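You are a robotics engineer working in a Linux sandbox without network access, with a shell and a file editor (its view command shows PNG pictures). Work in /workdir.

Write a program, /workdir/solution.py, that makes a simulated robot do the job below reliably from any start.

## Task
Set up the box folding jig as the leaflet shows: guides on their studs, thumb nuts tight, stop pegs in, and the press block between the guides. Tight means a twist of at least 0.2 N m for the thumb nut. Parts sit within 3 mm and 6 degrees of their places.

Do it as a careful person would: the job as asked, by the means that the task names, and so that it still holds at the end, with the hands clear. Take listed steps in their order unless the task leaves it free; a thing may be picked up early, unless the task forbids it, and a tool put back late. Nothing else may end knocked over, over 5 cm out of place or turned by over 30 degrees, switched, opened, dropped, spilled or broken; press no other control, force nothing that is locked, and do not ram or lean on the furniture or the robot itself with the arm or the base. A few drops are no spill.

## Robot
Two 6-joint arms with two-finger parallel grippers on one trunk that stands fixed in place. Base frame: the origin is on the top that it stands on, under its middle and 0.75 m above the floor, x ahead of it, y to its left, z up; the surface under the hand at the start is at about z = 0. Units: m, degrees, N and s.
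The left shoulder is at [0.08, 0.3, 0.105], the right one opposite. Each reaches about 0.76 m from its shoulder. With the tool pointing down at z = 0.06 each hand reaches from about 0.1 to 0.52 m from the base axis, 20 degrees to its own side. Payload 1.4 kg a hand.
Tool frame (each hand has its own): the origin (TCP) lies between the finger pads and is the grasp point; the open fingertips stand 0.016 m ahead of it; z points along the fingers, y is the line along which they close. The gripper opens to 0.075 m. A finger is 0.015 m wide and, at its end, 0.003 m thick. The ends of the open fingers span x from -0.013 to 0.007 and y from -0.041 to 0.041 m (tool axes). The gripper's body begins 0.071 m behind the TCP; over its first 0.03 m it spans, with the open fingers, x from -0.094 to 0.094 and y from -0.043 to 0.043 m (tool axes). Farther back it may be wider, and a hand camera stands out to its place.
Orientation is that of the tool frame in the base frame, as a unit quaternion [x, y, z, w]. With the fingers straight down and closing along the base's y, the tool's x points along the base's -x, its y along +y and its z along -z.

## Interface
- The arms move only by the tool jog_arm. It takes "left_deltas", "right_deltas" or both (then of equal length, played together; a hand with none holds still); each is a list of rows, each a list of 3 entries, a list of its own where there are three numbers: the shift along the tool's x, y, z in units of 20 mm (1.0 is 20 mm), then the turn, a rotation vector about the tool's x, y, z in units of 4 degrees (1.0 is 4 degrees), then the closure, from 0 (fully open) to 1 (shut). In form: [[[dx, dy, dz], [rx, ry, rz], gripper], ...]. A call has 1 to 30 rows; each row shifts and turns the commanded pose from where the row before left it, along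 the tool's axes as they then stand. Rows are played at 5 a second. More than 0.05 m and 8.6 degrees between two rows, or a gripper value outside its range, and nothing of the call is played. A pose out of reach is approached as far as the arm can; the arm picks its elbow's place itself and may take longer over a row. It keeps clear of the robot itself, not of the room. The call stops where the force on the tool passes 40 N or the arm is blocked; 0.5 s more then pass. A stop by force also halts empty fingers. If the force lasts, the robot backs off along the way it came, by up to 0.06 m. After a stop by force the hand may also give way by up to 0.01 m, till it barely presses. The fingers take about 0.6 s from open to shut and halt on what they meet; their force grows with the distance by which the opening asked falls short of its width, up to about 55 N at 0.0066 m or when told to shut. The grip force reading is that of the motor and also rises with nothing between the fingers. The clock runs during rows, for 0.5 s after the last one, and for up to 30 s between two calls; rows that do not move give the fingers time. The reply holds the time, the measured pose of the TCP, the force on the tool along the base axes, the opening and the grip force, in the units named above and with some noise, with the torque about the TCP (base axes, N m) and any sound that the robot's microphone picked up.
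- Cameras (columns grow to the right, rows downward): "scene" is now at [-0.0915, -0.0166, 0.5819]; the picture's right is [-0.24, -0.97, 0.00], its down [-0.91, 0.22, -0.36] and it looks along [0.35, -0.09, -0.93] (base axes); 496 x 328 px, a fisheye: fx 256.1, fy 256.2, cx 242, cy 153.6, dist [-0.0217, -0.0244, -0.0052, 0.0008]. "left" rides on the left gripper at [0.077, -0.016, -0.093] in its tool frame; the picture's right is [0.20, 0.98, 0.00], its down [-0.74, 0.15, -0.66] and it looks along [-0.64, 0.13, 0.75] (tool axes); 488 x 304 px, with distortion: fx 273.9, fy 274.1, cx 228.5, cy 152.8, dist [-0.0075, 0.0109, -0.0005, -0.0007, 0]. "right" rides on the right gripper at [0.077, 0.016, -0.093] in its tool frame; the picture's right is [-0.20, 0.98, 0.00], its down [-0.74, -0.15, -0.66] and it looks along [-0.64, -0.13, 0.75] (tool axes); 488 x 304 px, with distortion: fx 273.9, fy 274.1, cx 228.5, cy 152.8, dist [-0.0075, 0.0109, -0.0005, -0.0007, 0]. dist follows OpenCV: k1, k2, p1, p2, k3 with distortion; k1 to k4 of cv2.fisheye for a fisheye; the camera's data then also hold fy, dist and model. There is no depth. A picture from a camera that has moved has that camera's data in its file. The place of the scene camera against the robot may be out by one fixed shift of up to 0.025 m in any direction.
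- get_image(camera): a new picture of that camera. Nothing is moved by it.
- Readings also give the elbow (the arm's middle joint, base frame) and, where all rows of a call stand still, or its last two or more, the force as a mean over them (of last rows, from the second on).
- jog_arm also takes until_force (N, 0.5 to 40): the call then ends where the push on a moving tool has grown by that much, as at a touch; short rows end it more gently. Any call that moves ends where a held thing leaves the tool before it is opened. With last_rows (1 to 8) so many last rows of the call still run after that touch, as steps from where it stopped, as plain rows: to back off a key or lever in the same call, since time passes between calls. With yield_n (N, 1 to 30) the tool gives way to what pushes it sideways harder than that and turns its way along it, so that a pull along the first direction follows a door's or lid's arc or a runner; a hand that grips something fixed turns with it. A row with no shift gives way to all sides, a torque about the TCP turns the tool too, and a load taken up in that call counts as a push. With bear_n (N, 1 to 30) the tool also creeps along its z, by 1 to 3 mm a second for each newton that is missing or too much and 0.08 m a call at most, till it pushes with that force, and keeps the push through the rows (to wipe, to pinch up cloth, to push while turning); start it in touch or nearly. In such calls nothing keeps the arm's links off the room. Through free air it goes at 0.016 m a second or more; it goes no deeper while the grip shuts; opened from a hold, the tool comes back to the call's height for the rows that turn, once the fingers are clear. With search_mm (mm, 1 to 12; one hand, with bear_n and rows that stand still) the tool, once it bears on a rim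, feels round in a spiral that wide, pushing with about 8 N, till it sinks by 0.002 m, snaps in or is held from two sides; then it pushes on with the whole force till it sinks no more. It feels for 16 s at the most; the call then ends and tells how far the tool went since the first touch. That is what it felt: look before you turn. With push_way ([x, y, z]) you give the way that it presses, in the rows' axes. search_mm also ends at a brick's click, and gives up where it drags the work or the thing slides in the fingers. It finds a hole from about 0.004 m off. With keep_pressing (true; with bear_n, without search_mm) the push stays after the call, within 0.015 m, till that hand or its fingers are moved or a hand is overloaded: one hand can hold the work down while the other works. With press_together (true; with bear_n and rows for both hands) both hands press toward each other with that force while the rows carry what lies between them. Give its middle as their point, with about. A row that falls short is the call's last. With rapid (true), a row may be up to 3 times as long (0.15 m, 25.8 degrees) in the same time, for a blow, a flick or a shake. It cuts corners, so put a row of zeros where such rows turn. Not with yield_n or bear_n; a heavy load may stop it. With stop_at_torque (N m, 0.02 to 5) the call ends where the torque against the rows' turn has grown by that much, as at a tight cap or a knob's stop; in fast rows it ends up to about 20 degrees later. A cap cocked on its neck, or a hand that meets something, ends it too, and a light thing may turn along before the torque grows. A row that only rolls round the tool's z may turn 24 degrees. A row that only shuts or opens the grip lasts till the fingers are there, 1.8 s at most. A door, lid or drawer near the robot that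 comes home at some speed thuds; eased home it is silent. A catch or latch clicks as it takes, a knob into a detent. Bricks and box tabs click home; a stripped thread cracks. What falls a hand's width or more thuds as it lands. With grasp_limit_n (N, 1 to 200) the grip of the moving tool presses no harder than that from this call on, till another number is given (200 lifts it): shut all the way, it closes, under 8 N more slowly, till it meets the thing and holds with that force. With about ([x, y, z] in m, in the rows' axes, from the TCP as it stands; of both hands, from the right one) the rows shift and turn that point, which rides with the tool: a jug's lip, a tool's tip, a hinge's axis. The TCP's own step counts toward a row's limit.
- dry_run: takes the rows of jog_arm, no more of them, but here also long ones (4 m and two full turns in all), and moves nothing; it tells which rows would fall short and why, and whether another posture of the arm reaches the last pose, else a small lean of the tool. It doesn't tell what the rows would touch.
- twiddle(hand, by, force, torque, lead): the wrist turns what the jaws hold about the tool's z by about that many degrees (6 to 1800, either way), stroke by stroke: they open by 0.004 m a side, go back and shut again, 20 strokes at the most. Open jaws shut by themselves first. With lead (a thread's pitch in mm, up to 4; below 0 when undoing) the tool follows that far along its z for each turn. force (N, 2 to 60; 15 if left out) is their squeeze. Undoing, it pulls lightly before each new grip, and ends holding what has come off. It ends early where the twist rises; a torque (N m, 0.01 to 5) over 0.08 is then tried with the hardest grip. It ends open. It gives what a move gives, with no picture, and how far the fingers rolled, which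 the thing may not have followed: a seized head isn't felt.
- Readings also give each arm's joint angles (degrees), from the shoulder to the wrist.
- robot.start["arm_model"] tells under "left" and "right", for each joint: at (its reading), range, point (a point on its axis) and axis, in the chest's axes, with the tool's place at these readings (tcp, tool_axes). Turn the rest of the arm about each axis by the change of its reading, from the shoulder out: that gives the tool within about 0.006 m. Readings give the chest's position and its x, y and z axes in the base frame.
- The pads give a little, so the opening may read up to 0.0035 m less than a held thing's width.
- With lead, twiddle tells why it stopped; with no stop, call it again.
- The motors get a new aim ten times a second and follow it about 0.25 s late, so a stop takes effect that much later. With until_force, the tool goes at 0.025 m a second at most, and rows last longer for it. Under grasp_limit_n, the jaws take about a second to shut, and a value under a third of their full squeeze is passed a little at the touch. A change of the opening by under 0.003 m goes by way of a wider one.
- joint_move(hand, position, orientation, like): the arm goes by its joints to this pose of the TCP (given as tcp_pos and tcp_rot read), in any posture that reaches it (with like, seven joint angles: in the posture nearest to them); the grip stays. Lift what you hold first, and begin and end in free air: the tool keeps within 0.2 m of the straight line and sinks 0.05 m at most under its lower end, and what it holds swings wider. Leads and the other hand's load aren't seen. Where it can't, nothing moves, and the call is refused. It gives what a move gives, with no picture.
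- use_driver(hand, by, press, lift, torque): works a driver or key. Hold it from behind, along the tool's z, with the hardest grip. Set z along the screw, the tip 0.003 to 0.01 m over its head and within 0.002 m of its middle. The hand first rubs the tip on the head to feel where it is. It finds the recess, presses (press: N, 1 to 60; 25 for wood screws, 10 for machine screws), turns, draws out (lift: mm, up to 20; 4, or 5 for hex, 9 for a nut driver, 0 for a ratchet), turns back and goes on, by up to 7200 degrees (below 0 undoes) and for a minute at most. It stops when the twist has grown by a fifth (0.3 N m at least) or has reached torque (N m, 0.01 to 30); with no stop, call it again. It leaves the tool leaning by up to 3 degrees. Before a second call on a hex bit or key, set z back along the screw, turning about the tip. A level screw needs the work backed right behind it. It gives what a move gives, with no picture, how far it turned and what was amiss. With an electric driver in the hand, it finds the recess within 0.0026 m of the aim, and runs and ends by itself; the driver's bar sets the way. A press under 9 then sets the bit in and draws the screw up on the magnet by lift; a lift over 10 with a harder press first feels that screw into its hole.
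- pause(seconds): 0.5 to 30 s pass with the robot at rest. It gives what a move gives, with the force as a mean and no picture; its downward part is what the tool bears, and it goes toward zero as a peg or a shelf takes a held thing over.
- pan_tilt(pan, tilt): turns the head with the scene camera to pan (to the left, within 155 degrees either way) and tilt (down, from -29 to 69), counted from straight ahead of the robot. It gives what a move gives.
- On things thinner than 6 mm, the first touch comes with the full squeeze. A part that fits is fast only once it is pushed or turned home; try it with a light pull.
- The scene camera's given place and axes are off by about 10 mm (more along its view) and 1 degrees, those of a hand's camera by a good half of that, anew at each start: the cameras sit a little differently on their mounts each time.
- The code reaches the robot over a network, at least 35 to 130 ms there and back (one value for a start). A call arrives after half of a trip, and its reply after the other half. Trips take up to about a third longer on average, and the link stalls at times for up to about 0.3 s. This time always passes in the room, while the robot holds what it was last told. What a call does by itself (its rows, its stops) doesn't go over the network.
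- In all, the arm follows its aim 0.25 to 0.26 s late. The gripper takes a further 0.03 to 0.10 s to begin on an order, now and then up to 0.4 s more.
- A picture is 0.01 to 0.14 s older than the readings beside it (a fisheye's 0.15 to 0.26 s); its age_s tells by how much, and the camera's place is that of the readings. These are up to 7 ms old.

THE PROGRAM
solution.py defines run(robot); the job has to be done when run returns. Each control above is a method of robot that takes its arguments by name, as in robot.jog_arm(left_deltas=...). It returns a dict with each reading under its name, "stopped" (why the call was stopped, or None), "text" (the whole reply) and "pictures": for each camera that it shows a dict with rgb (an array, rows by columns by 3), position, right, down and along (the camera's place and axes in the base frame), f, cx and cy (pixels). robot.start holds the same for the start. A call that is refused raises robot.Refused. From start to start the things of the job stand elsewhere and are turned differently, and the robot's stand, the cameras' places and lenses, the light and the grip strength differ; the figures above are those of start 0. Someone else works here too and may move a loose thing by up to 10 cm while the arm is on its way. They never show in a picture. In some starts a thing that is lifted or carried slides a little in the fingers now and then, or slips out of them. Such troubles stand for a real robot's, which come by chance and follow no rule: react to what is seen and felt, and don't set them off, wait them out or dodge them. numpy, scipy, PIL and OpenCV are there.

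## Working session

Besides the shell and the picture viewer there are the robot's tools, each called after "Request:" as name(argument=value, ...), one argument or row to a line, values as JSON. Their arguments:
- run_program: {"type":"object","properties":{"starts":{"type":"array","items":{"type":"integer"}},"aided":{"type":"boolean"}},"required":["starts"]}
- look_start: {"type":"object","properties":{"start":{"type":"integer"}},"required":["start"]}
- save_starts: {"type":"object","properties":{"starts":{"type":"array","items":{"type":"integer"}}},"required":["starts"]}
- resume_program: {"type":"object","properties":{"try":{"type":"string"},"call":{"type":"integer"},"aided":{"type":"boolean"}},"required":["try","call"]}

Start 0 reads:
time_s: 0.0
left_tcp_pos: [0.3995, 0.2927, 0.1143]
left_tcp_rot: [-0.003, 1.0, -0.01, 0.002]
left_wrist_force: [-0.4, 0.5, -0.3]
left_torque: [-0.01, -0.02, -0.01]
left_width: 0.075
left_grip_force: 0.1
left_joint angles: [0.5, 24.8, 0.0, 76.7, 78.4, 88.9, 0.9]
left_elbow: [0.191, 0.2991, 0.345]
right_tcp_pos: [0.4001, -0.2924, 0.1221]
right_tcp_rot: [0.004, 1.0, 0.009, -0.003]
right_wrist_force: [-0.3, -0.1, 0.0]
right_torque: [-0.01, -0.04, 0.0]
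right_width: 0.075
right_grip_force: 0.0
right_joint angles: [0.6, 25.6, 0.0, 73.8, 80.9, 89.0, 1.1]
right_elbow: [0.1941, -0.298, 0.343]
chest position: [0.0, 0.0, 0.105]
chest axes: [[1.0, 0.0, 0.0], [0.0, 1.0, 0.0], [0.0, 0.0, 1.0]]
head pan, tilt: [-13.6, 68.8]
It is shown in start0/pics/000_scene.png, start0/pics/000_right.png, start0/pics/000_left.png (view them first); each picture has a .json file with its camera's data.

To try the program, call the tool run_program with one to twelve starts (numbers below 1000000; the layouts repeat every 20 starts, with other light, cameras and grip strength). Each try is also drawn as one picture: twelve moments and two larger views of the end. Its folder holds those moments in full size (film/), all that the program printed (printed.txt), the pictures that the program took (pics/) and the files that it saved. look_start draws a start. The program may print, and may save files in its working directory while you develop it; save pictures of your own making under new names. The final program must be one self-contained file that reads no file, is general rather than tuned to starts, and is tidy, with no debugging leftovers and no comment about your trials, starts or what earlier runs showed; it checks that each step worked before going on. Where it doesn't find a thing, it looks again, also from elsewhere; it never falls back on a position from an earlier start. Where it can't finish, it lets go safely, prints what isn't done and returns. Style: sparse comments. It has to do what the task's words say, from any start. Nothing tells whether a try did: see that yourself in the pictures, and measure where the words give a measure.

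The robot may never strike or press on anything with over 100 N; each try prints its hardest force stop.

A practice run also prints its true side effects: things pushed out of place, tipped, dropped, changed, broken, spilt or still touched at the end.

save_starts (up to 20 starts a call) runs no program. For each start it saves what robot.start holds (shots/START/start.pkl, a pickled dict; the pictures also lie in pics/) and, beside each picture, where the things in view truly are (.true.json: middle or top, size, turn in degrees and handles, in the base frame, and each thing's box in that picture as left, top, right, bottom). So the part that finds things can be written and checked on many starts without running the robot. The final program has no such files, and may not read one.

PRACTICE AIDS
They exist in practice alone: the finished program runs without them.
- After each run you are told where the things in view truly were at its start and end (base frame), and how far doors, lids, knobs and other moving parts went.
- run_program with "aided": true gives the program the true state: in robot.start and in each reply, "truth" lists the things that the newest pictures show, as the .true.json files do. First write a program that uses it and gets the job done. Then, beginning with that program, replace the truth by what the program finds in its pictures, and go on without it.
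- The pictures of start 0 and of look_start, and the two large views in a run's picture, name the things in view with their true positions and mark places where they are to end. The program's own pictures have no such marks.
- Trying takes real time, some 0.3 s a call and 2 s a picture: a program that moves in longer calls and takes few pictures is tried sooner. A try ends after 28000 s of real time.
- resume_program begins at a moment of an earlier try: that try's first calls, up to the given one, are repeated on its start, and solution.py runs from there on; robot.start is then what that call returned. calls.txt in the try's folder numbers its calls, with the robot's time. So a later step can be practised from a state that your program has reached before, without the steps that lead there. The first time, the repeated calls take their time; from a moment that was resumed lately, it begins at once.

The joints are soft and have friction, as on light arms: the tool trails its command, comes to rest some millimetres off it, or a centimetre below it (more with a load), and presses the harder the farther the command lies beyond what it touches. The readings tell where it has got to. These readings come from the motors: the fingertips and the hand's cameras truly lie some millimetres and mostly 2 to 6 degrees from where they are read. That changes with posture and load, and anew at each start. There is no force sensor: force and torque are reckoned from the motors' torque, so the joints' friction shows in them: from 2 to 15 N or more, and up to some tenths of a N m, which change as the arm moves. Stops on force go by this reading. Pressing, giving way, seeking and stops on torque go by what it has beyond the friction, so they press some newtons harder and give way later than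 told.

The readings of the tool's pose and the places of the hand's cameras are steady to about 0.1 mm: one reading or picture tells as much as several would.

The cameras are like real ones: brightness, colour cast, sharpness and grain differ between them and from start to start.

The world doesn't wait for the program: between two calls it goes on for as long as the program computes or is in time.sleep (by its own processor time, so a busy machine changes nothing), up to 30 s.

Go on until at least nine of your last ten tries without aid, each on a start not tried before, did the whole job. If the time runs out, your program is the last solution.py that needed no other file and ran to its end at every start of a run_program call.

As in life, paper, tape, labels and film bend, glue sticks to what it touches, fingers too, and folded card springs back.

```bash
cd /workdir; ls -laR . | head -50; cat start0/pics/*.json; nproc; python3 -c "import cv2, numpy, scipy; print(cv2.__version__, numpy.__version__, scipy.__version__)"
```

```text
.:
total 16
drwxr-xr-x  4 agent agent 4096 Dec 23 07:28 .
drwxr-xr-x 22 root  root  4096 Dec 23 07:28 ..
drwxr-xr-x  2 agent agent 4096 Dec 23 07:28 pics
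drwxr-xr-x  3 agent agent 4096 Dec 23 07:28 start0

./pics:
total 8
drwxr-xr-x 2 agent agent 4096 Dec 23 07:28 .
drwxr-xr-x 4 agent agent 4096 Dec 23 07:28 ..

./start0:
total 12
drwxr-xr-x 3 agent agent 4096 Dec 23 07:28 .
drwxr-xr-x 4 agent agent 4096 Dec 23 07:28 ..
drwxr-xr-x 2 agent agent 4096 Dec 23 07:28 pics

./start0/pics:
total 628
drwxr-xr-x 2 agent agent   4096 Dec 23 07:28 .
drwxr-xr-x 3 agent agent   4096 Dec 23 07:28 ..
-rw-r--r-- 1 agent agent    278 Jan  1  1970 000_left.json
-rw-r--r-- 1 agent agent 171045 Jan  1  1970 000_left.png
-rw-r--r-- 1 agent agent    276 Jan  1  1970 000_right.json
-rw-r--r-- 1 agent agent 183403 Jan  1  1970 000_right.png
-rw-r--r-- 1 agent agent    278 Jan  1  1970 000_scene.json
-rw-r--r-- 1 agent agent 263412 Jan  1  1970 000_scene.png
{"position": [0.3218, 0.278, 0.2086], "right": [-0.2092, 0.9777, -0.0214], "down": [0.7347, 0.1715, 0.6564], "along": [0.6454, 0.1216, -0.7541], "f": 273.9, "cx": 228.5, "cy": 152.8, "fy": 274.1, "dist": [-0.0075, 0.0109, -0.0005, -0.0007, 0], "model": "radial", "age_s": 0.113}{"position": [0.324, -0.2777, 0.2164], "right": [0.211, 0.9774, 0.0147], "down": [0.7413, -0.1699, 0.6492], "along": [0.6371, -0.126, -0.7604], "f": 273.9, "cx": 228.5, "cy": 152.8, "fy": 274.1, "dist": [-0.0075, 0.0109, -0.0005, -0.0007, 0], "model": "radial", "age_s": 0.12}{"position": [-0.0915, -0.0166, 0.5819], "right": [-0.2356, -0.9718, 0.0], "down": [-0.9058, 0.2196, -0.3624], "along": [0.3522, -0.0854, -0.932], "f": 256.1, "cx": 242.0, "cy": 153.6, "fy": 256.2, "dist": [-0.0217, -0.0244, -0.0052, 0.0008], "model": "fisheye", "age_s": 0.209}2
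4.12.0 2.3.5 1.16.1
```

View /workdir/start0/pics/000_scene.png

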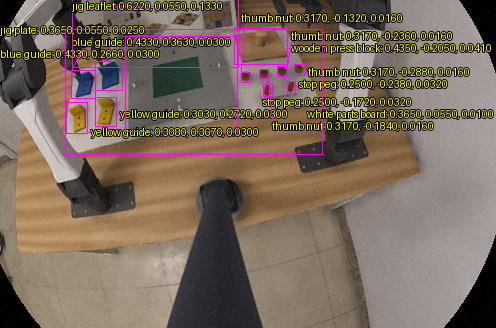

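View /workdir/start0/pics/000_right.png

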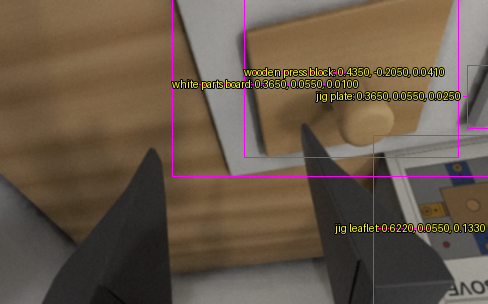

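View /workdir/start0/pics/000_left.png

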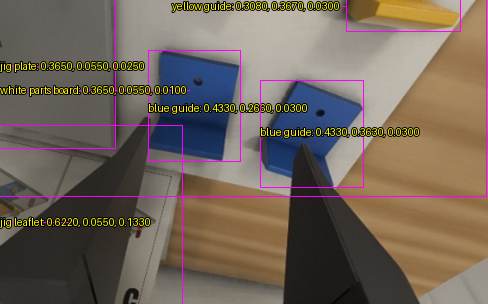

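Request:
save_starts(
  starts=[0,1,2,3,4,5,6,7,8,9,10,11,12,13,14,15,16,17,18,19],
)

```text
shots/0: start.pkl, pics/000_scene.true.json, pics/000_right.true.json, pics/000_left.true.json
shots/1: start.pkl, pics/000_scene.true.json, pics/000_right.true.json, pics/000_left.true.json
shots/2: start.pkl, pics/000_scene.true.json, pics/000_right.true.json, pics/000_left.true.json
shots/3: start.pkl, pics/000_scene.true.json, pics/000_right.true.json, pics/000_left.true.json
shots/4: start.pkl, pics/000_scene.true.json, pics/000_right.true.json, pics/000_left.true.json
shots/5: start.pkl, pics/000_scene.true.json, pics/000_right.true.json, pics/000_left.true.json
shots/6: start.pkl, pics/000_scene.true.json, pics/000_right.true.json, pics/000_left.true.json
shots/7: start.pkl, pics/000_scene.true.json, pics/000_right.true.json, pics/000_left.true.json
shots/8: start.pkl, pics/000_scene.true.json, pics/000_right.true.json, pics/000_left.true.json
shots/9: start.pkl, pics/000_scene.true.json, pics/000_right.true.json, pics/000_left.true.json
shots/10: start.pkl, pics/000_scene.true.json, pics/000_right.true.json, pics/000_left.true.json
shots/11: start.pkl, pics/000_scene.true.json, pics/000_right.true.json, pics/000_left.true.json
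shots/12: start.pkl, pics/000_scene.true.json, pics/000_right.true.json, pics/000_left.true.json
shots/13: start.pkl, pics/000_scene.true.json, pics/000_right.true.json, pics/000_left.true.json
shots/14: start.pkl, pics/000_scene.true.json, pics/000_right.true.json, pics/000_left.true.json
shots/15: start.pkl, pics/000_scene.true.json, pics/000_right.true.json, pics/000_left.true.json
shots/16: start.pkl, pics/000_scene.true.json, pics/000_right.true.json, pics/000_left.true.json
shots/17: start.pkl, pics/000_scene.true.json, pics/000_right.true.json, pics/000_left.true.json
shots/18: start.pkl, pics/000_scene.true.json, pics/000_right.true.json, pics/000_left.true.json
shots/19: start.pkl, pics/000_scene.true.json, pics/000_right.true.json, pics/000_left.true.json
```

Request:
look_start(
  start=1,
)

```text
time_s: 0.0
left_tcp_pos: [0.3994, 0.2915, 0.1256]
left_tcp_rot: [-0.004, 1.0, -0.011, 0.002]
left_wrist_force: [0.1, 0.0, -0.1]
left_torque: [-0.02, 0.01, 0.01]
left_width: 0.0749
left_grip_force: 0.2
left_joint angles: [0.7, 25.0, 0.0, 73.9, 80.9, 88.8, 1.2]
left_elbow: [0.1909, 0.2982, 0.3441]
right_tcp_pos: [0.3983, -0.292, 0.1268]
right_tcp_rot: [0.005, 1.0, 0.011, -0.005]
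right_wrist_force: [-0.1, -0.1, 0.3]
right_torque: [-0.01, -0.01, -0.01]
right_width: 0.0749
right_grip_force: 0.1
right_joint angles: [0.6, 25.5, 0.0, 73.0, 82.1, 88.8, 1.2]
right_elbow: [0.194, -0.2988, 0.343]
chest position: [-0.0002, 0.0, 0.1048]
chest axes: [[1.0, 0.0, 0.0], [0.0, 1.0, 0.0], [0.0, 0.0, 1.0]]
head pan, tilt: [11.1, 39.4]
pictures: runs/002_start1/pics/000_scene.png, runs/002_start1/pics/000_right.png, runs/002_start1/pics/000_left.png
```

```bash
cd /workdir; cat shots/0/pics/000_scene.true.json; echo; python3 -c "
import pickle
d=pickle.load(open('shots/0/start.pkl','rb'))
for k,v in d.items():
    if k=='pictures':
        for c,p in v.items(): print(c,{a:(b.shape if hasattr(b,'shape') and b.ndim>1 else b) for a,b in p.items()})
    else: print(k,repr(v))
"; ls shots/0/pics
```

```text
{"time_s": 0.0, "things": [{"name": "blue guide", "centre": [0.433, 0.266, 0.03], "size": [0.058, 0.068, 0.044], "yaw": -86.0, "tilt": 0, "foot_top_z": [0.008, 0.052], "box": [95, 61, 122, 90]}, {"name": "blue guide", "centre": [0.433, 0.363, 0.03], "size": [0.058, 0.068, 0.044], "yaw": -96.0, "tilt": 0, "foot_top_z": [0.008, 0.052], "box": [71, 70, 95, 98]}, {"name": "yellow guide", "centre": [0.303, 0.272, 0.03], "size": [0.042, 0.068, 0.044], "yaw": -103.0, "tilt": 0, "foot_top_z": [0.008, 0.052], "box": [95, 97, 116, 126]}, {"name": "yellow guide", "centre": [0.308, 0.367, 0.03], "size": [0.042, 0.068, 0.044], "yaw": -83.0, "tilt": 0, "foot_top_z": [0.008, 0.052], "box": [66, 102, 87, 133]}, {"name": "stop peg", "centre": [0.25, -0.172, 0.032], "size": [0.016, 0.016, 0.041], "yaw": 90.0, "tilt": 0, "foot_top_z": [0.011, 0.052], "box": [263, 84, 272, 96]}, {"name": "stop peg", "centre": [0.25, -0.238, 0.032], "size": [0.016, 0.016, 0.041], "yaw": 90.0, "tilt": 0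, "foot_top_z": [0.011, 0.052], "box": [287, 81, 295, 93]}, {"name": "wooden press block", "centre": [0.435, -0.205, 0.041], "size": [0.137, 0.119, 0.066], "yaw": -90.0, "tilt": 0, "foot_top_z": [0.008, 0.074], "box": [234, 28, 287, 64]}, {"name": "thumb nut", "centre": [0.317, -0.132, 0.016], "size": [0.026, 0.026, 0.016], "yaw": 90.0, "tilt": 0, "foot_top_z": [0.008, 0.024], "box": [241, 72, 250, 82]}, {"name": "thumb nut", "centre": [0.317, -0.184, 0.016], "size": [0.026, 0.026, 0.016], "yaw": 90.0, "tilt": 0, "foot_top_z": [0.008, 0.024], "box": [259, 69, 268, 78]}, {"name": "thumb nut", "centre": [0.317, -0.236, 0.016], "size": [0.026, 0.026, 0.016], "yaw": 90.0, "tilt": 0, "foot_top_z": [0.008, 0.024], "box": [277, 66, 287, 76]}, {"name": "thumb nut", "centre": [0.317, -0.288, 0.016], "size": [0.026, 0.026, 0.016], "yaw": 90.0, "tilt": 0, "foot_top_z": [0.008, 0.024], "box": [294, 64, 304, 75]}, {"name": "jig plate", "centre": [0.365, 0.055, 0.025], "size": [0.287, 0.269, 0.033], "yaw": -90.0, "tilt": 0, "foot_top_z": [0.008, 0.041], "box": [125, 36, 237, 131]}, {"name": "white parts board", "centre": [0.365, 0.055, 0.01], "size": [0.74, 0.32, 0.02], "yaw": -90.0, "tilt": 0, "foot_top_z": [0.0, 0.02], "box": [65, 29, 322, 154]}, {"name": "jig leaflet", "centre": [0.622, 0.055, 0.133], "size": [0.42, 0.193, 0.265], "yaw": -90.0, "tilt": 0, "foot_top_z": [0.0, 0.265], "box": [72, -54, 238, 67]}]}
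stopped None
text 'time_s: 0.0\nleft_tcp_pos: [0.3995, 0.2927, 0.1143]\nleft_tcp_rot: [-0.003, 1.0, -0.01, 0.002]\nleft_wrist_force: [-0.4, 0.5, -0.3]\nleft_torque: [-0.01, -0.02, -0.01]\nleft_width: 0.075\nleft_grip_force: 0.1\nleft_joint angles: [0.5, 24.8, 0.0, 76.7, 78.4, 88.9, 0.9]\nleft_elbow: [0.191, 0.2991, 0.345]\nright_tcp_pos: [0.4001, -0.2924, 0.1221]\nright_tcp_rot: [0.004, 1.0, 0.009, -0.003]\nright_wrist_force: [-0.3, -0.1, 0.0]\nright_torque: [-0.01, -0.04, 0.0]\nright_width: 0.075\nright_grip_force: 0.0\nright_joint angles: [0.6, 25.6, 0.0, 73.8, 80.9, 89.0, 1.1]\nright_elbow: [0.1941, -0.298, 0.343]\nchest position: [0.0, 0.0, 0.105]\nchest axes: [[1.0, 0.0, 0.0], [0.0, 1.0, 0.0], [0.0, 0.0, 1.0]]\nhead pan, tilt: [-13.6, 68.8]'
time_s 0.0
left_tcp_pos [0.3995, 0.2927, 0.1143]
left_tcp_rot [-0.003, 1.0, -0.01, 0.002]
left_wrist_force [-0.4, 0.5, -0.3]
left_torque [-0.01, -0.02, -0.01]
left_width 0.075
left_grip_force 0.1
left_joint angles [0.5, 24.8, 0.0, 76.7, 78.4, 88.9, 0.9]
left_elbow [0.191, 0.2991, 0.345]
right_tcp_pos [0.4001, -0.2924, 0.1221]
right_tcp_rot [0.004, 1.0, 0.009, -0.003]
right_wrist_force [-0.3, -0.1, 0.0]
right_torque [-0.01, -0.04, 0.0]
right_width 0.075
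right_grip_force 0.0
right_joint angles [0.6, 25.6, 0.0, 73.8, 80.9, 89.0, 1.1]
right_elbow [0.1941, -0.298, 0.343]
chest position [0.0, 0.0, 0.105]
chest axes [[1.0, 0.0, 0.0], [0.0, 1.0, 0.0], [0.0, 0.0, 1.0]]
head pan, tilt [-13.6, 68.8]
scene {'position': array([-0.0915, -0.0166,  0.5819]), 'right': array([-0.2356, -0.9718,  0.    ]), 'down': array([-0.9058,  0.2196, -0.3624]), 'along': array([ 0.3522, -0.0854, -0.932 ]), 'f': 256.1, 'cx': 242.0, 'cy': 153.6, 'fy': 256.2, 'dist': array([-0.0217, -0.0244, -0.0052,  0.0008]), 'model': 'fisheye', 'age_s': 0.209, 'rgb': (328, 496, 3)}
right {'position': array([ 0.324 , -0.2777,  0.2164]), 'right': array([0.211 , 0.9774, 0.0147]), 'down': array([ 0.7413, -0.1699,  0.6492]), 'along': array([ 0.6371, -0.126 , -0.7604]), 'f': 273.9, 'cx': 228.5, 'cy': 152.8, 'fy': 274.1, 'dist': array([-0.0075,  0.0109, -0.0005, -0.0007,  0.    ]), 'model': 'radial', 'age_s': 0.12, 'rgb': (304, 488, 3)}
left {'position': array([0.3218, 0.278 , 0.2086]), 'right': array([-0.2092,  0.9777, -0.0214]), 'down': array([0.7347, 0.1715, 0.6564]), 'along': array([ 0.6454,  0.1216, -0.7541]), 'f': 273.9, 'cx': 228.5, 'cy': 152.8, 'fy': 274.1, 'dist': array([-0.0075,  0.0109, -0.0005, -0.0007,  0.    ]), 'model': 'radial', 'age_s': 0.113, 'rgb': (304, 488, 3)}
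arm_model {'left': {'at': [0.53, 24.82, 0.0, 76.65, 78.35, 88.86, 0.88], 'range': [[-148.0, 173.0], [-88.0, 118.0], [0.0, 0.0], [2.0, 175.0], [-88.0, 88.0], [2.0, 178.0], [-118.0, 118.0]], 'point': [[0.06, 0.3, -0.0409], [0.08, 0.2998, 0.0], [0.08, 0.2998, 0.0], [0.1908, 0.2988, 0.2397], [0.4428, 0.2964, 0.2497], [0.4826, 0.2961, 0.1759], [0.4432, 0.2957, 0.1405]], 'axis': [[0.0, 0.0, -1.0], [0.0093, 1.0, 0.0], [0.0, 0.0, 0.0], [0.0093, 1.0, 0.0], [0.0093, 1.0, 0.0], [1.0, -0.0093, 0.0031], [-0.003, 0.0198, 0.9998]], 'slides': [False, False, False, False, False, False, False], 'tcp': [0.3995, 0.2929, 0.0094], 'tool_axes': [[-1.0, -0.006, -0.0028], [-0.0059, 0.9998, -0.0199], [0.003, -0.0198, -0.9998]]}, 'right': {'at': [0.64, 25.63, 0.0, 73.85, 80.93, 88.99, 1.15], 'range': [[-148.0, 173.0], [-88.0, 118.0], [0.0, 0.0], [2.0, 175.0], [-88.0, 88.0], [2.0, 178.0], [-118.0, 118.0]], 'point': [[0.06, -0.3, -0.0409], [0.08, -0.2998, 0.0], [0.08, -0.2998, 0.0], [0.1942, -0.2985, 0.2381], [0.4457, -0.2957, 0.2569], [0.4847, -0.2953, 0.1827], [0.4449, -0.2951, 0.1476]], 'axis': [[0.0, 0.0, 1.0], [-0.0112, 0.9999, 0.0], [0.0, 0.0, 0.0], [-0.0112, 0.9999, 0.0], [-0.0112, 0.9999, 0.0], [-0.9999, -0.0112, 0.007], [-0.0072, 0.0175, -0.9998]], 'slides': [False, False, False, False, False, False, False], 'tcp': [0.4, -0.2924, 0.017], 'tool_axes': [[-0.9999, 0.0089, 0.0073], [0.009, 0.9998, 0.0174], [-0.0072, 0.0175, -0.9998]]}}
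000_left.json
000_left.png
000_left.true.json
000_right.json
000_right.png
000_right.true.json
000_scene.json
000_scene.png
000_scene.true.json
```

View /workdir/runs/002_start1/pics/000_scene.png

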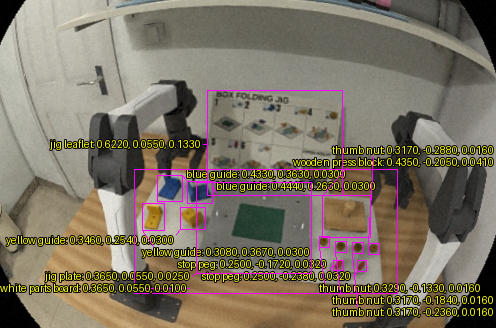

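```bash
cd /workdir; python3 -c "
import json,pickle,glob
for s in range(20):
    d=pickle.load(open(f'shots/{s}/start.pkl','rb'))
    print('==',s,d['head pan, tilt'],d['pictures']['scene']['position'],d['pictures']['scene']['rgb'].shape,d['pictures']['scene']['f'],d['pictures']['left']['rgb'].shape,d['pictures']['left']['f'],d['left_tcp_pos'],d['right_tcp_pos'], d['chest position'], d['arm_model']['left']['point'][0])
    seen=set()
    for c in ['scene','left','right']:
        for t in json.load(open(f'shots/{s}/pics/000_{c}.true.json'))['things']:
            k=(t['name'],tuple(t['centre']))
            if k in seen: continue
            seen.add(k)
            if s<6 or t['name'] in ('jig plate','jig leaflet','white parts board','wooden press block') or t['name'] not in ('blue guide','yellow guide','stop peg','thumb nut'): print('  ',t['name'],t['centre'],t['size'],t['yaw'],t['foot_top_z'], {k:v for k,v in t.items() if k not in ('name','centre','size','yaw','tilt','foot_top_z','box')})
"
python3 -c "
import cv2,numpy as np
ims=[cv2.resize(cv2.imread(f'/workdir/shots/{s}/pics/000_scene.png'),(496,328)) for s in range(20)]
for k in range(2):
    a=ims[k*10:k*10+10]+[ims[0]*0]*2
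    cv2.imwrite(f'/tmp/m{k}.png',np.vstack([np.hstack(a[i*3:i*3+3]) for i in range(4)]))
"
```

```text
== 0 [-13.6, 68.8] [-0.0915 -0.0166  0.5819] (328, 496, 3) 256.1 (304, 488, 3) 273.9 [0.3995, 0.2927, 0.1143] [0.4001, -0.2924, 0.1221] [0.0, 0.0, 0.105] [0.06, 0.3, -0.0409]
   blue guide [0.433, 0.266, 0.03] [0.058, 0.068, 0.044] -86.0 [0.008, 0.052] {}
   blue guide [0.433, 0.363, 0.03] [0.058, 0.068, 0.044] -96.0 [0.008, 0.052] {}
   yellow guide [0.303, 0.272, 0.03] [0.042, 0.068, 0.044] -103.0 [0.008, 0.052] {}
   yellow guide [0.308, 0.367, 0.03] [0.042, 0.068, 0.044] -83.0 [0.008, 0.052] {}
   stop peg [0.25, -0.172, 0.032] [0.016, 0.016, 0.041] 90.0 [0.011, 0.052] {}
   stop peg [0.25, -0.238, 0.032] [0.016, 0.016, 0.041] 90.0 [0.011, 0.052] {}
   wooden press block [0.435, -0.205, 0.041] [0.137, 0.119, 0.066] -90.0 [0.008, 0.074] {}
   thumb nut [0.317, -0.132, 0.016] [0.026, 0.026, 0.016] 90.0 [0.008, 0.024] {}
   thumb nut [0.317, -0.184, 0.016] [0.026, 0.026, 0.016] 90.0 [0.008, 0.024] {}
   thumb nut [0.317, -0.236, 0.016] [0.026, 0.026, 0.016] 90.0 [0.008, 0.024] {}
   thumb nut [0.317, -0.288, 0.016] [0.026, 0.026, 0.016] 90.0 [0.008, 0.024] {}
   jig plate [0.365, 0.055, 0.025] [0.287, 0.269, 0.033] -90.0 [0.008, 0.041] {}
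   white parts board [0.365, 0.055, 0.01] [0.74, 0.32, 0.02] -90.0 [0.0, 0.02] {}
   jig leaflet [0.622, 0.055, 0.133] [0.42, 0.193, 0.265] -90.0 [0.0, 0.265] {}
== 1 [11.1, 39.4] [-0.0458  0.0225  0.6308] (328, 496, 3) 256.1 (304, 488, 3) 273.9 [0.3994, 0.2915, 0.1256] [0.3983, -0.292, 0.1268] [-0.0002, 0.0, 0.1048] [0.06, 0.3, -0.0409]
   blue guide [0.444, 0.263, 0.03] [0.058, 0.068, 0.044] 32.0 [0.008, 0.052] {}
   blue guide [0.433, 0.363, 0.03] [0.058, 0.068, 0.044] -96.0 [0.008, 0.052] {}
   yellow guide [0.346, 0.254, 0.03] [0.042, 0.068, 0.044] 144.0 [0.008, 0.052] {}
   yellow guide [0.308, 0.367, 0.03] [0.042, 0.068, 0.044] -83.0 [0.008, 0.052] {}
   stop peg [0.25, -0.172, 0.032] [0.016, 0.016, 0.041] 90.0 [0.011, 0.052] {}
   stop peg [0.25, -0.238, 0.032] [0.016, 0.016, 0.041] 90.0 [0.011, 0.052] {}
   wooden press block [0.435, -0.205, 0.041] [0.137, 0.119, 0.066] -90.0 [0.008, 0.074] {}
   thumb nut [0.329, -0.133, 0.016] [0.026, 0.026, 0.016] -136.0 [0.008, 0.024] {}
   thumb nut [0.317, -0.184, 0.016] [0.026, 0.026, 0.016] 90.0 [0.008, 0.024] {}
   thumb nut [0.317, -0.236, 0.016] [0.026, 0.026, 0.016] 90.0 [0.008, 0.024] {}
   thumb nut [0.317, -0.288, 0.016] [0.026, 0.026, 0.016] 90.0 [0.008, 0.024] {}
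   jig plate [0.365, 0.055, 0.025] [0.287, 0.269, 0.033] -90.0 [0.008, 0.041] {}
   white parts board [0.365, 0.055, 0.01] [0.74, 0.32, 0.02] -90.0 [0.0, 0.02] {}
   jig leaflet [0.622, 0.055, 0.133] [0.42, 0.193, 0.265] -90.0 [0.0, 0.265] {}
== 2 [-11.5, 68.8] [-0.091  -0.0141  0.5818] (328, 496, 3) 256.1 (304, 488, 3) 273.9 [0.4, 0.2923, 0.1157] [0.4009, -0.2936, 0.1227] [0.0001, -0.0001, 0.105] [0.06, 0.3, -0.0409]
   blue guide [0.434, 0.279, 0.03] [0.058, 0.068, 0.044] -82.0 [0.008, 0.052] {}
   blue guide [0.433, 0.363, 0.03] [0.058, 0.068, 0.044] -96.0 [0.008, 0.052] {}
   yellow guide [0.309, 0.264, 0.03] [0.042, 0.068, 0.044] -168.0 [0.008, 0.052] {}
   yellow guide [0.308, 0.367, 0.03] [0.042, 0.068, 0.044] -83.0 [0.008, 0.052] {}
   stop peg [0.25, -0.172, 0.032] [0.016, 0.016, 0.041] 90.0 [0.011, 0.052] {}
   stop peg [0.25, -0.238, 0.032] [0.016, 0.016, 0.041] 90.0 [0.011, 0.052] {}
   wooden press block [0.435, -0.205, 0.041] [0.137, 0.119, 0.066] -90.0 [0.008, 0.074] {}
   thumb nut [0.31, -0.123, 0.016] [0.026, 0.026, 0.016] 11.0 [0.008, 0.024] {}
   thumb nut [0.317, -0.184, 0.016] [0.026, 0.026, 0.016] 90.0 [0.008, 0.024] {}
   thumb nut [0.317, -0.236, 0.016] [0.026, 0.026, 0.016] 90.0 [0.008, 0.024] {}
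   thumb nut [0.317, -0.288, 0.016] [0.026, 0.026, 0.016] 90.0 [0.008, 0.024] {}
   jig plate [0.365, 0.055, 0.025] [0.287, 0.269, 0.033] -90.0 [0.008, 0.041] {}
   white parts board [0.365, 0.055, 0.01] [0.74, 0.32, 0.02] -90.0 [0.0, 0.02] {}
   jig leaflet [0.622, 0.055, 0.133] [0.42, 0.193, 0.265] -90.0 [0.0, 0.265] {}
== 3 [11.6, 36.5] [-0.043   0.024   0.6368] (328, 496, 3) 256.1 (304, 488, 3) 273.9 [0.3974, 0.2929, 0.1093] [0.3996, -0.2925, 0.1222] [-0.0002, 0.0, 0.1051] [0.06, 0.3, -0.0409]
   blue guide [0.388, 0.314, 0.03] [0.058, 0.068, 0.044] -6.0 [0.008, 0.052] {}
   blue guide [0.383, 0.413, 0.03] [0.058, 0.068, 0.044] -96.0 [0.008, 0.052] {}
   yellow guide [0.258, 0.314, 0.03] [0.042, 0.068, 0.044] -93.0 [0.008, 0.052] {}
   yellow guide [0.258, 0.417, 0.03] [0.042, 0.068, 0.044] -83.0 [0.008, 0.052] {}
   stop peg [0.2, -0.122, 0.032] [0.016, 0.016, 0.041] 90.0 [0.011, 0.052] {}
   stop peg [0.2, -0.188, 0.032] [0.016, 0.016, 0.041] 90.0 [0.011, 0.052] {}
   wooden press block [0.385, -0.155, 0.041] [0.137, 0.119, 0.066] -90.0 [0.008, 0.074] {}
   thumb nut [0.247, -0.069, 0.016] [0.026, 0.026, 0.016] -145.0 [0.008, 0.024] {}
   thumb nut [0.267, -0.134, 0.016] [0.026, 0.026, 0.016] 90.0 [0.008, 0.024] {}
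   thumb nut [0.267, -0.186, 0.016] [0.026, 0.026, 0.016] 90.0 [0.008, 0.024] {}
   thumb nut [0.267, -0.238, 0.016] [0.026, 0.026, 0.016] 90.0 [0.008, 0.024] {}
   jig plate [0.315, 0.105, 0.025] [0.287, 0.269, 0.033] -90.0 [0.008, 0.041] {}
   white parts board [0.315, 0.105, 0.01] [0.74, 0.32, 0.02] -90.0 [0.0, 0.02] {}
   jig leaflet [0.572, 0.105, 0.133] [0.42, 0.193, 0.265] -90.0 [0.0, 0.265] {}
== 4 [13.6, 68.8] [-0.0916  0.0165  0.5818] (328, 496, 3) 256.1 (304, 488, 3) 273.9 [0.4002, 0.2928, 0.1154] [0.3986, -0.2929, 0.1228] [0.0001, 0.0002, 0.105] [0.06, 0.3, -0.0409]
   blue guide [0.383, 0.316, 0.03] [0.058, 0.068, 0.044] -86.0 [0.008, 0.052] {}
   blue guide [0.383, 0.413, 0.03] [0.058, 0.068, 0.044] -96.0 [0.008, 0.052] {}
   yellow guide [0.258, 0.314, 0.03] [0.042, 0.068, 0.044] -93.0 [0.008, 0.052] {}
   stop peg [0.2, -0.122, 0.032] [0.016, 0.016, 0.041] 90.0 [0.011, 0.052] {}
   stop peg [0.2, -0.188, 0.032] [0.016, 0.016, 0.041] 90.0 [0.011, 0.052] {}
   wooden press block [0.385, -0.155, 0.041] [0.137, 0.119, 0.066] -90.0 [0.008, 0.074] {}
   thumb nut [0.267, -0.082, 0.016] [0.026, 0.026, 0.016] 90.0 [0.008, 0.024] {}
   thumb nut [0.267, -0.134, 0.016] [0.026, 0.026, 0.016] 90.0 [0.008, 0.024] {}
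   thumb nut [0.267, -0.186, 0.016] [0.026, 0.026, 0.016] 90.0 [0.008, 0.024] {}
   thumb nut [0.267, -0.238, 0.016] [0.026, 0.026, 0.016] 90.0 [0.008, 0.024] {}
   jig plate [0.315, 0.105, 0.025] [0.287, 0.269, 0.033] -90.0 [0.008, 0.041] {}
   white parts board [0.315, 0.105, 0.01] [0.74, 0.32, 0.02] -90.0 [0.0, 0.02] {}
   jig leaflet [0.572, 0.105, 0.133] [0.42, 0.193, 0.265] -90.0 [0.0, 0.265] {}
== 5 [22.9, 61.0] [-0.0816  0.033   0.5923] (328, 496, 3) 256.1 (304, 488, 3) 273.9 [0.3992, 0.2923, 0.1152] [0.4012, -0.2925, 0.1223] [-0.0, 0.0002, 0.1049] [0.06, 0.3, -0.0409]
   blue guide [0.38, 0.318, 0.03] [0.058, 0.068, 0.044] 6.0 [0.008, 0.052] {}
   blue guide [0.383, 0.413, 0.03] [0.058, 0.068, 0.044] -96.0 [0.008, 0.052] {}
   yellow guide [0.258, 0.314, 0.03] [0.042, 0.068, 0.044] -93.0 [0.008, 0.052] {}
   stop peg [0.246, -0.102, 0.016] [0.016, 0.016, 0.041] 95.0 [0.005, 0.027] {}
   stop peg [0.2, -0.188, 0.032] [0.016, 0.016, 0.041] 90.0 [0.011, 0.052] {}
   wooden press block [0.385, -0.155, 0.041] [0.137, 0.119, 0.066] -90.0 [0.008, 0.074] {}
   thumb nut [0.286, -0.072, 0.016] [0.026, 0.026, 0.016] -105.0 [0.008, 0.024] {}
   thumb nut [0.267, -0.134, 0.016] [0.026, 0.026, 0.016] 90.0 [0.008, 0.024] {}
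   thumb nut [0.267, -0.186, 0.016] [0.026, 0.026, 0.016] 90.0 [0.008, 0.024] {}
   thumb nut [0.267, -0.238, 0.016] [0.026, 0.026, 0.016] 90.0 [0.008, 0.024] {}
   jig plate [0.315, 0.105, 0.025] [0.287, 0.269, 0.033] -90.0 [0.008, 0.041] {}
   white parts board [0.315, 0.105, 0.01] [0.74, 0.32, 0.02] -90.0 [0.0, 0.02] {}
   jig leaflet [0.572, 0.105, 0.133] [0.42, 0.193, 0.265] -90.0 [0.0, 0.265] {}
== 6 [15.2, 59.2] [-0.075   0.023   0.5951] (328, 496, 3) 256.1 (304, 488, 3) 273.9 [0.3991, 0.2912, 0.1092] [0.3986, -0.293, 0.1219] [-0.0001, -0.0001, 0.1052] [0.06, 0.3, -0.0409]
   wooden press block [0.435, -0.205, 0.041] [0.137, 0.119, 0.066] -90.0 [0.008, 0.074] {}
   jig plate [0.365, 0.055, 0.025] [0.287, 0.269, 0.033] -90.0 [0.008, 0.041] {}
   white parts board [0.365, 0.055, 0.01] [0.74, 0.32, 0.02] -90.0 [0.0, 0.02] {}
   jig leaflet [0.622, 0.055, 0.133] [0.42, 0.193, 0.265] -90.0 [0.0, 0.265] {}
== 7 [-4.8, 44.7] [-0.0503 -0.0093  0.6203] (328, 496, 3) 256.1 (304, 488, 3) 273.9 [0.3999, 0.2928, 0.121] [0.3965, -0.2927, 0.1274] [0.0002, 0.0, 0.1049] [0.06, 0.3, -0.0409]
   wooden press block [0.435, -0.205, 0.041] [0.137, 0.119, 0.066] -90.0 [0.008, 0.074] {}
   jig plate [0.365, 0.055, 0.025] [0.287, 0.269, 0.033] -90.0 [0.008, 0.041] {}
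   white parts board [0.365, 0.055, 0.01] [0.74, 0.32, 0.02] -90.0 [0.0, 0.02] {}
   jig leaflet [0.622, 0.055, 0.133] [0.42, 0.193, 0.265] -90.0 [0.0, 0.265] {}
== 8 [13.8, 33.9] [-0.0415  0.029   0.6422] (328, 496, 3) 256.1 (304, 488, 3) 273.9 [0.4, 0.2919, 0.1154] [0.4001, -0.292, 0.1222] [0.0002, -0.0001, 0.1052] [0.06, 0.3, -0.0409]
   wooden press block [0.435, -0.205, 0.041] [0.137, 0.119, 0.066] -90.0 [0.008, 0.074] {}
   jig plate [0.365, 0.055, 0.025] [0.287, 0.269, 0.033] -90.0 [0.008, 0.041] {}
   white parts board [0.365, 0.055, 0.01] [0.74, 0.32, 0.02] -90.0 [0.0, 0.02] {}
   jig leaflet [0.622, 0.055, 0.133] [0.42, 0.193, 0.265] -90.0 [0.0, 0.265] {}
== 9 [21.9, 66.4] [-0.0904  0.028   0.5848] (328, 496, 3) 256.1 (304, 488, 3) 273.9 [0.4004, 0.292, 0.1156] [0.3998, -0.292, 0.1223] [-0.0001, -0.0, 0.1051] [0.06, 0.3, -0.0409]
   wooden press block [0.435, -0.205, 0.041] [0.137, 0.119, 0.066] -90.0 [0.008, 0.074] {}
   jig plate [0.365, 0.055, 0.025] [0.287, 0.269, 0.033] -90.0 [0.008, 0.041] {}
   white parts board [0.365, 0.055, 0.01] [0.74, 0.32, 0.02] -90.0 [0.0, 0.02] {}
   jig leaflet [0.622, 0.055, 0.133] [0.42, 0.193, 0.265] -90.0 [0.0, 0.265] {}
== 10 [28.3, 47.4] [-0.0662  0.0505  0.6152] (328, 496, 3) 256.1 (304, 488, 3) 273.9 [0.3986, 0.2929, 0.1155] [0.4006, -0.2936, 0.1224] [-0.0, -0.0002, 0.1051] [0.06, 0.3, -0.0409]
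   wooden press block [0.435, -0.205, 0.041] [0.137, 0.119, 0.066] -90.0 [0.008, 0.074] {}
   jig plate [0.365, 0.055, 0.025] [0.287, 0.269, 0.033] -90.0 [0.008, 0.041] {}
   white parts board [0.365, 0.055, 0.01] [0.74, 0.32, 0.02] -90.0 [0.0, 0.02] {}
   jig leaflet [0.622, 0.055, 0.133] [0.42, 0.193, 0.265] -90.0 [0.0, 0.265] {}
== 11 [-3.7, 40.5] [-0.045  -0.0075  0.6286] (328, 496, 3) 256.1 (304, 488, 3) 273.9 [0.4005, 0.2918, 0.1155] [0.4004, -0.2925, 0.1228] [0.0, 0.0, 0.1048] [0.06, 0.3, -0.0409]
   wooden press block [0.385, -0.155, 0.041] [0.137, 0.119, 0.066] -90.0 [0.008, 0.074] {}
   jig plate [0.315, 0.105, 0.025] [0.287, 0.269, 0.033] -90.0 [0.008, 0.041] {}
   white parts board [0.315, 0.105, 0.01] [0.74, 0.32, 0.02] -90.0 [0.0, 0.02] {}
   jig leaflet [0.572, 0.105, 0.133] [0.42, 0.193, 0.265] -90.0 [0.0, 0.265] {}
== 12 [-15.1, 39.0] [-0.0471 -0.0303  0.6315] (328, 496, 3) 256.1 (304, 488, 3) 273.9 [0.4009, 0.2922, 0.1133] [0.3982, -0.2929, 0.126] [-0.0001, 0.0001, 0.105] [0.06, 0.3, -0.0409]
   wooden press block [0.435, -0.255, 0.041] [0.137, 0.119, 0.066] -90.0 [0.008, 0.074] {}
   jig plate [0.365, 0.005, 0.025] [0.287, 0.269, 0.033] -90.0 [0.008, 0.041] {}
   white parts board [0.365, 0.005, 0.01] [0.74, 0.32, 0.02] -90.0 [0.0, 0.02] {}
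   jig leaflet [0.622, 0.005, 0.133] [0.42, 0.193, 0.265] -90.0 [0.0, 0.265] {}
== 13 [-3.4, 32.3] [-0.0369 -0.0074  0.6455] (328, 496, 3) 256.1 (304, 488, 3) 273.9 [0.4003, 0.2918, 0.1251] [0.3979, -0.2933, 0.1265] [-0.0001, 0.0, 0.1052] [0.06, 0.3, -0.0409]
   wooden press block [0.435, -0.205, 0.041] [0.137, 0.119, 0.066] -90.0 [0.008, 0.074] {}
   jig plate [0.365, 0.055, 0.025] [0.287, 0.269, 0.033] -90.0 [0.008, 0.041] {}
   white parts board [0.365, 0.055, 0.01] [0.74, 0.32, 0.02] -90.0 [0.0, 0.02] {}
   jig leaflet [0.622, 0.055, 0.133] [0.42, 0.193, 0.265] -90.0 [0.0, 0.265] {}
== 14 [-8.1, 51.0] [-0.0598 -0.0143  0.6086] (328, 496, 3) 256.1 (304, 488, 3) 273.9 [0.4001, 0.2919, 0.1156] [0.3995, -0.2928, 0.1228] [0.0001, -0.0, 0.1051] [0.06, 0.3, -0.0409]
   wooden press block [0.435, -0.155, 0.041] [0.137, 0.119, 0.066] -90.0 [0.008, 0.074] {}
   jig plate [0.365, 0.105, 0.025] [0.287, 0.269, 0.033] -90.0 [0.008, 0.041] {}
   white parts board [0.365, 0.105, 0.01] [0.74, 0.32, 0.02] -90.0 [0.0, 0.02] {}
   jig leaflet [0.622, 0.105, 0.133] [0.42, 0.193, 0.265] -90.0 [0.0, 0.265] {}
== 15 [1.0, 50.6] [-0.0581  0.0018  0.6094] (328, 496, 3) 256.1 (304, 488, 3) 273.9 [0.3992, 0.2921, 0.1148] [0.3994, -0.2925, 0.1221] [-0.0001, 0.0001, 0.1049] [0.06, 0.3, -0.0409]
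   wooden press block [0.435, -0.205, 0.041] [0.137, 0.119, 0.066] -90.0 [0.008, 0.074] {}
   jig plate [0.365, 0.055, 0.025] [0.287, 0.269, 0.033] -90.0 [0.008, 0.041] {}
   white parts board [0.365, 0.055, 0.01] [0.74, 0.32, 0.02] -90.0 [0.0, 0.02] {}
   jig leaflet [0.622, 0.055, 0.133] [0.42, 0.193, 0.265] -90.0 [0.0, 0.265] {}
== 16 [24.9, 44.5] [-0.0599  0.0465  0.6207] (328, 496, 3) 256.1 (304, 488, 3) 273.9 [0.3994, 0.2914, 0.1165] [0.4004, -0.2923, 0.1226] [-0.0, -0.0, 0.1051] [0.06, 0.3, -0.0409]
   wooden press block [0.435, -0.205, 0.041] [0.137, 0.119, 0.066] -90.0 [0.008, 0.074] {}
   jig plate [0.365, 0.055, 0.025] [0.287, 0.269, 0.033] -90.0 [0.008, 0.041] {}
   white parts board [0.365, 0.055, 0.01] [0.74, 0.32, 0.02] -90.0 [0.0, 0.02] {}
   jig leaflet [0.622, 0.055, 0.133] [0.42, 0.193, 0.265] -90.0 [0.0, 0.265] {}
== 17 [24.1, 68.8] [-0.0957  0.0288  0.5818] (328, 496, 3) 256.1 (304, 488, 3) 273.9 [0.3984, 0.2924, 0.1159] [0.4001, -0.2925, 0.1231] [0.0, -0.0001, 0.1051] [0.06, 0.3, -0.0409]
   wooden press block [0.385, -0.155, 0.041] [0.137, 0.119, 0.066] -90.0 [0.008, 0.074] {}
   jig plate [0.315, 0.105, 0.025] [0.287, 0.269, 0.033] -90.0 [0.008, 0.041] {}
   white parts board [0.315, 0.105, 0.01] [0.74, 0.32, 0.02] -90.0 [0.0, 0.02] {}
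   jig leaflet [0.572, 0.105, 0.133] [0.42, 0.193, 0.265] -90.0 [0.0, 0.265] {}
== 18 [-8.8, 54.0] [-0.0645 -0.0148  0.6034] (328, 496, 3) 256.1 (304, 488, 3) 273.9 [0.3996, 0.2922, 0.1115] [0.399, -0.2923, 0.1229] [0.0001, 0.0, 0.1051] [0.06, 0.3, -0.0409]
   wooden press block [0.385, -0.255, 0.041] [0.137, 0.119, 0.066] -90.0 [0.008, 0.074] {}
   jig plate [0.315, 0.005, 0.025] [0.287, 0.269, 0.033] -90.0 [0.008, 0.041] {}
   white parts board [0.315, 0.005, 0.01] [0.74, 0.32, 0.02] -90.0 [0.0, 0.02] {}
   jig leaflet [0.572, 0.005, 0.133] [0.42, 0.193, 0.265] -90.0 [0.0, 0.265] {}
== 19 [24.9, 68.8] [-0.0961  0.0296  0.5818] (328, 496, 3) 256.1 (304, 488, 3) 273.9 [0.4007, 0.293, 0.1157] [0.3999, -0.2933, 0.1225] [0.0001, 0.0, 0.105] [0.06, 0.3, -0.0409]
   wooden press block [0.435, -0.205, 0.041] [0.137, 0.119, 0.066] -90.0 [0.008, 0.074] {}
   jig plate [0.365, 0.055, 0.025] [0.287, 0.269, 0.033] -90.0 [0.008, 0.041] {}
   white parts board [0.365, 0.055, 0.01] [0.74, 0.32, 0.02] -90.0 [0.0, 0.02] {}
   jig leaflet [0.622, 0.055, 0.133] [0.42, 0.193, 0.265] -90.0 [0.0, 0.265] {}
```

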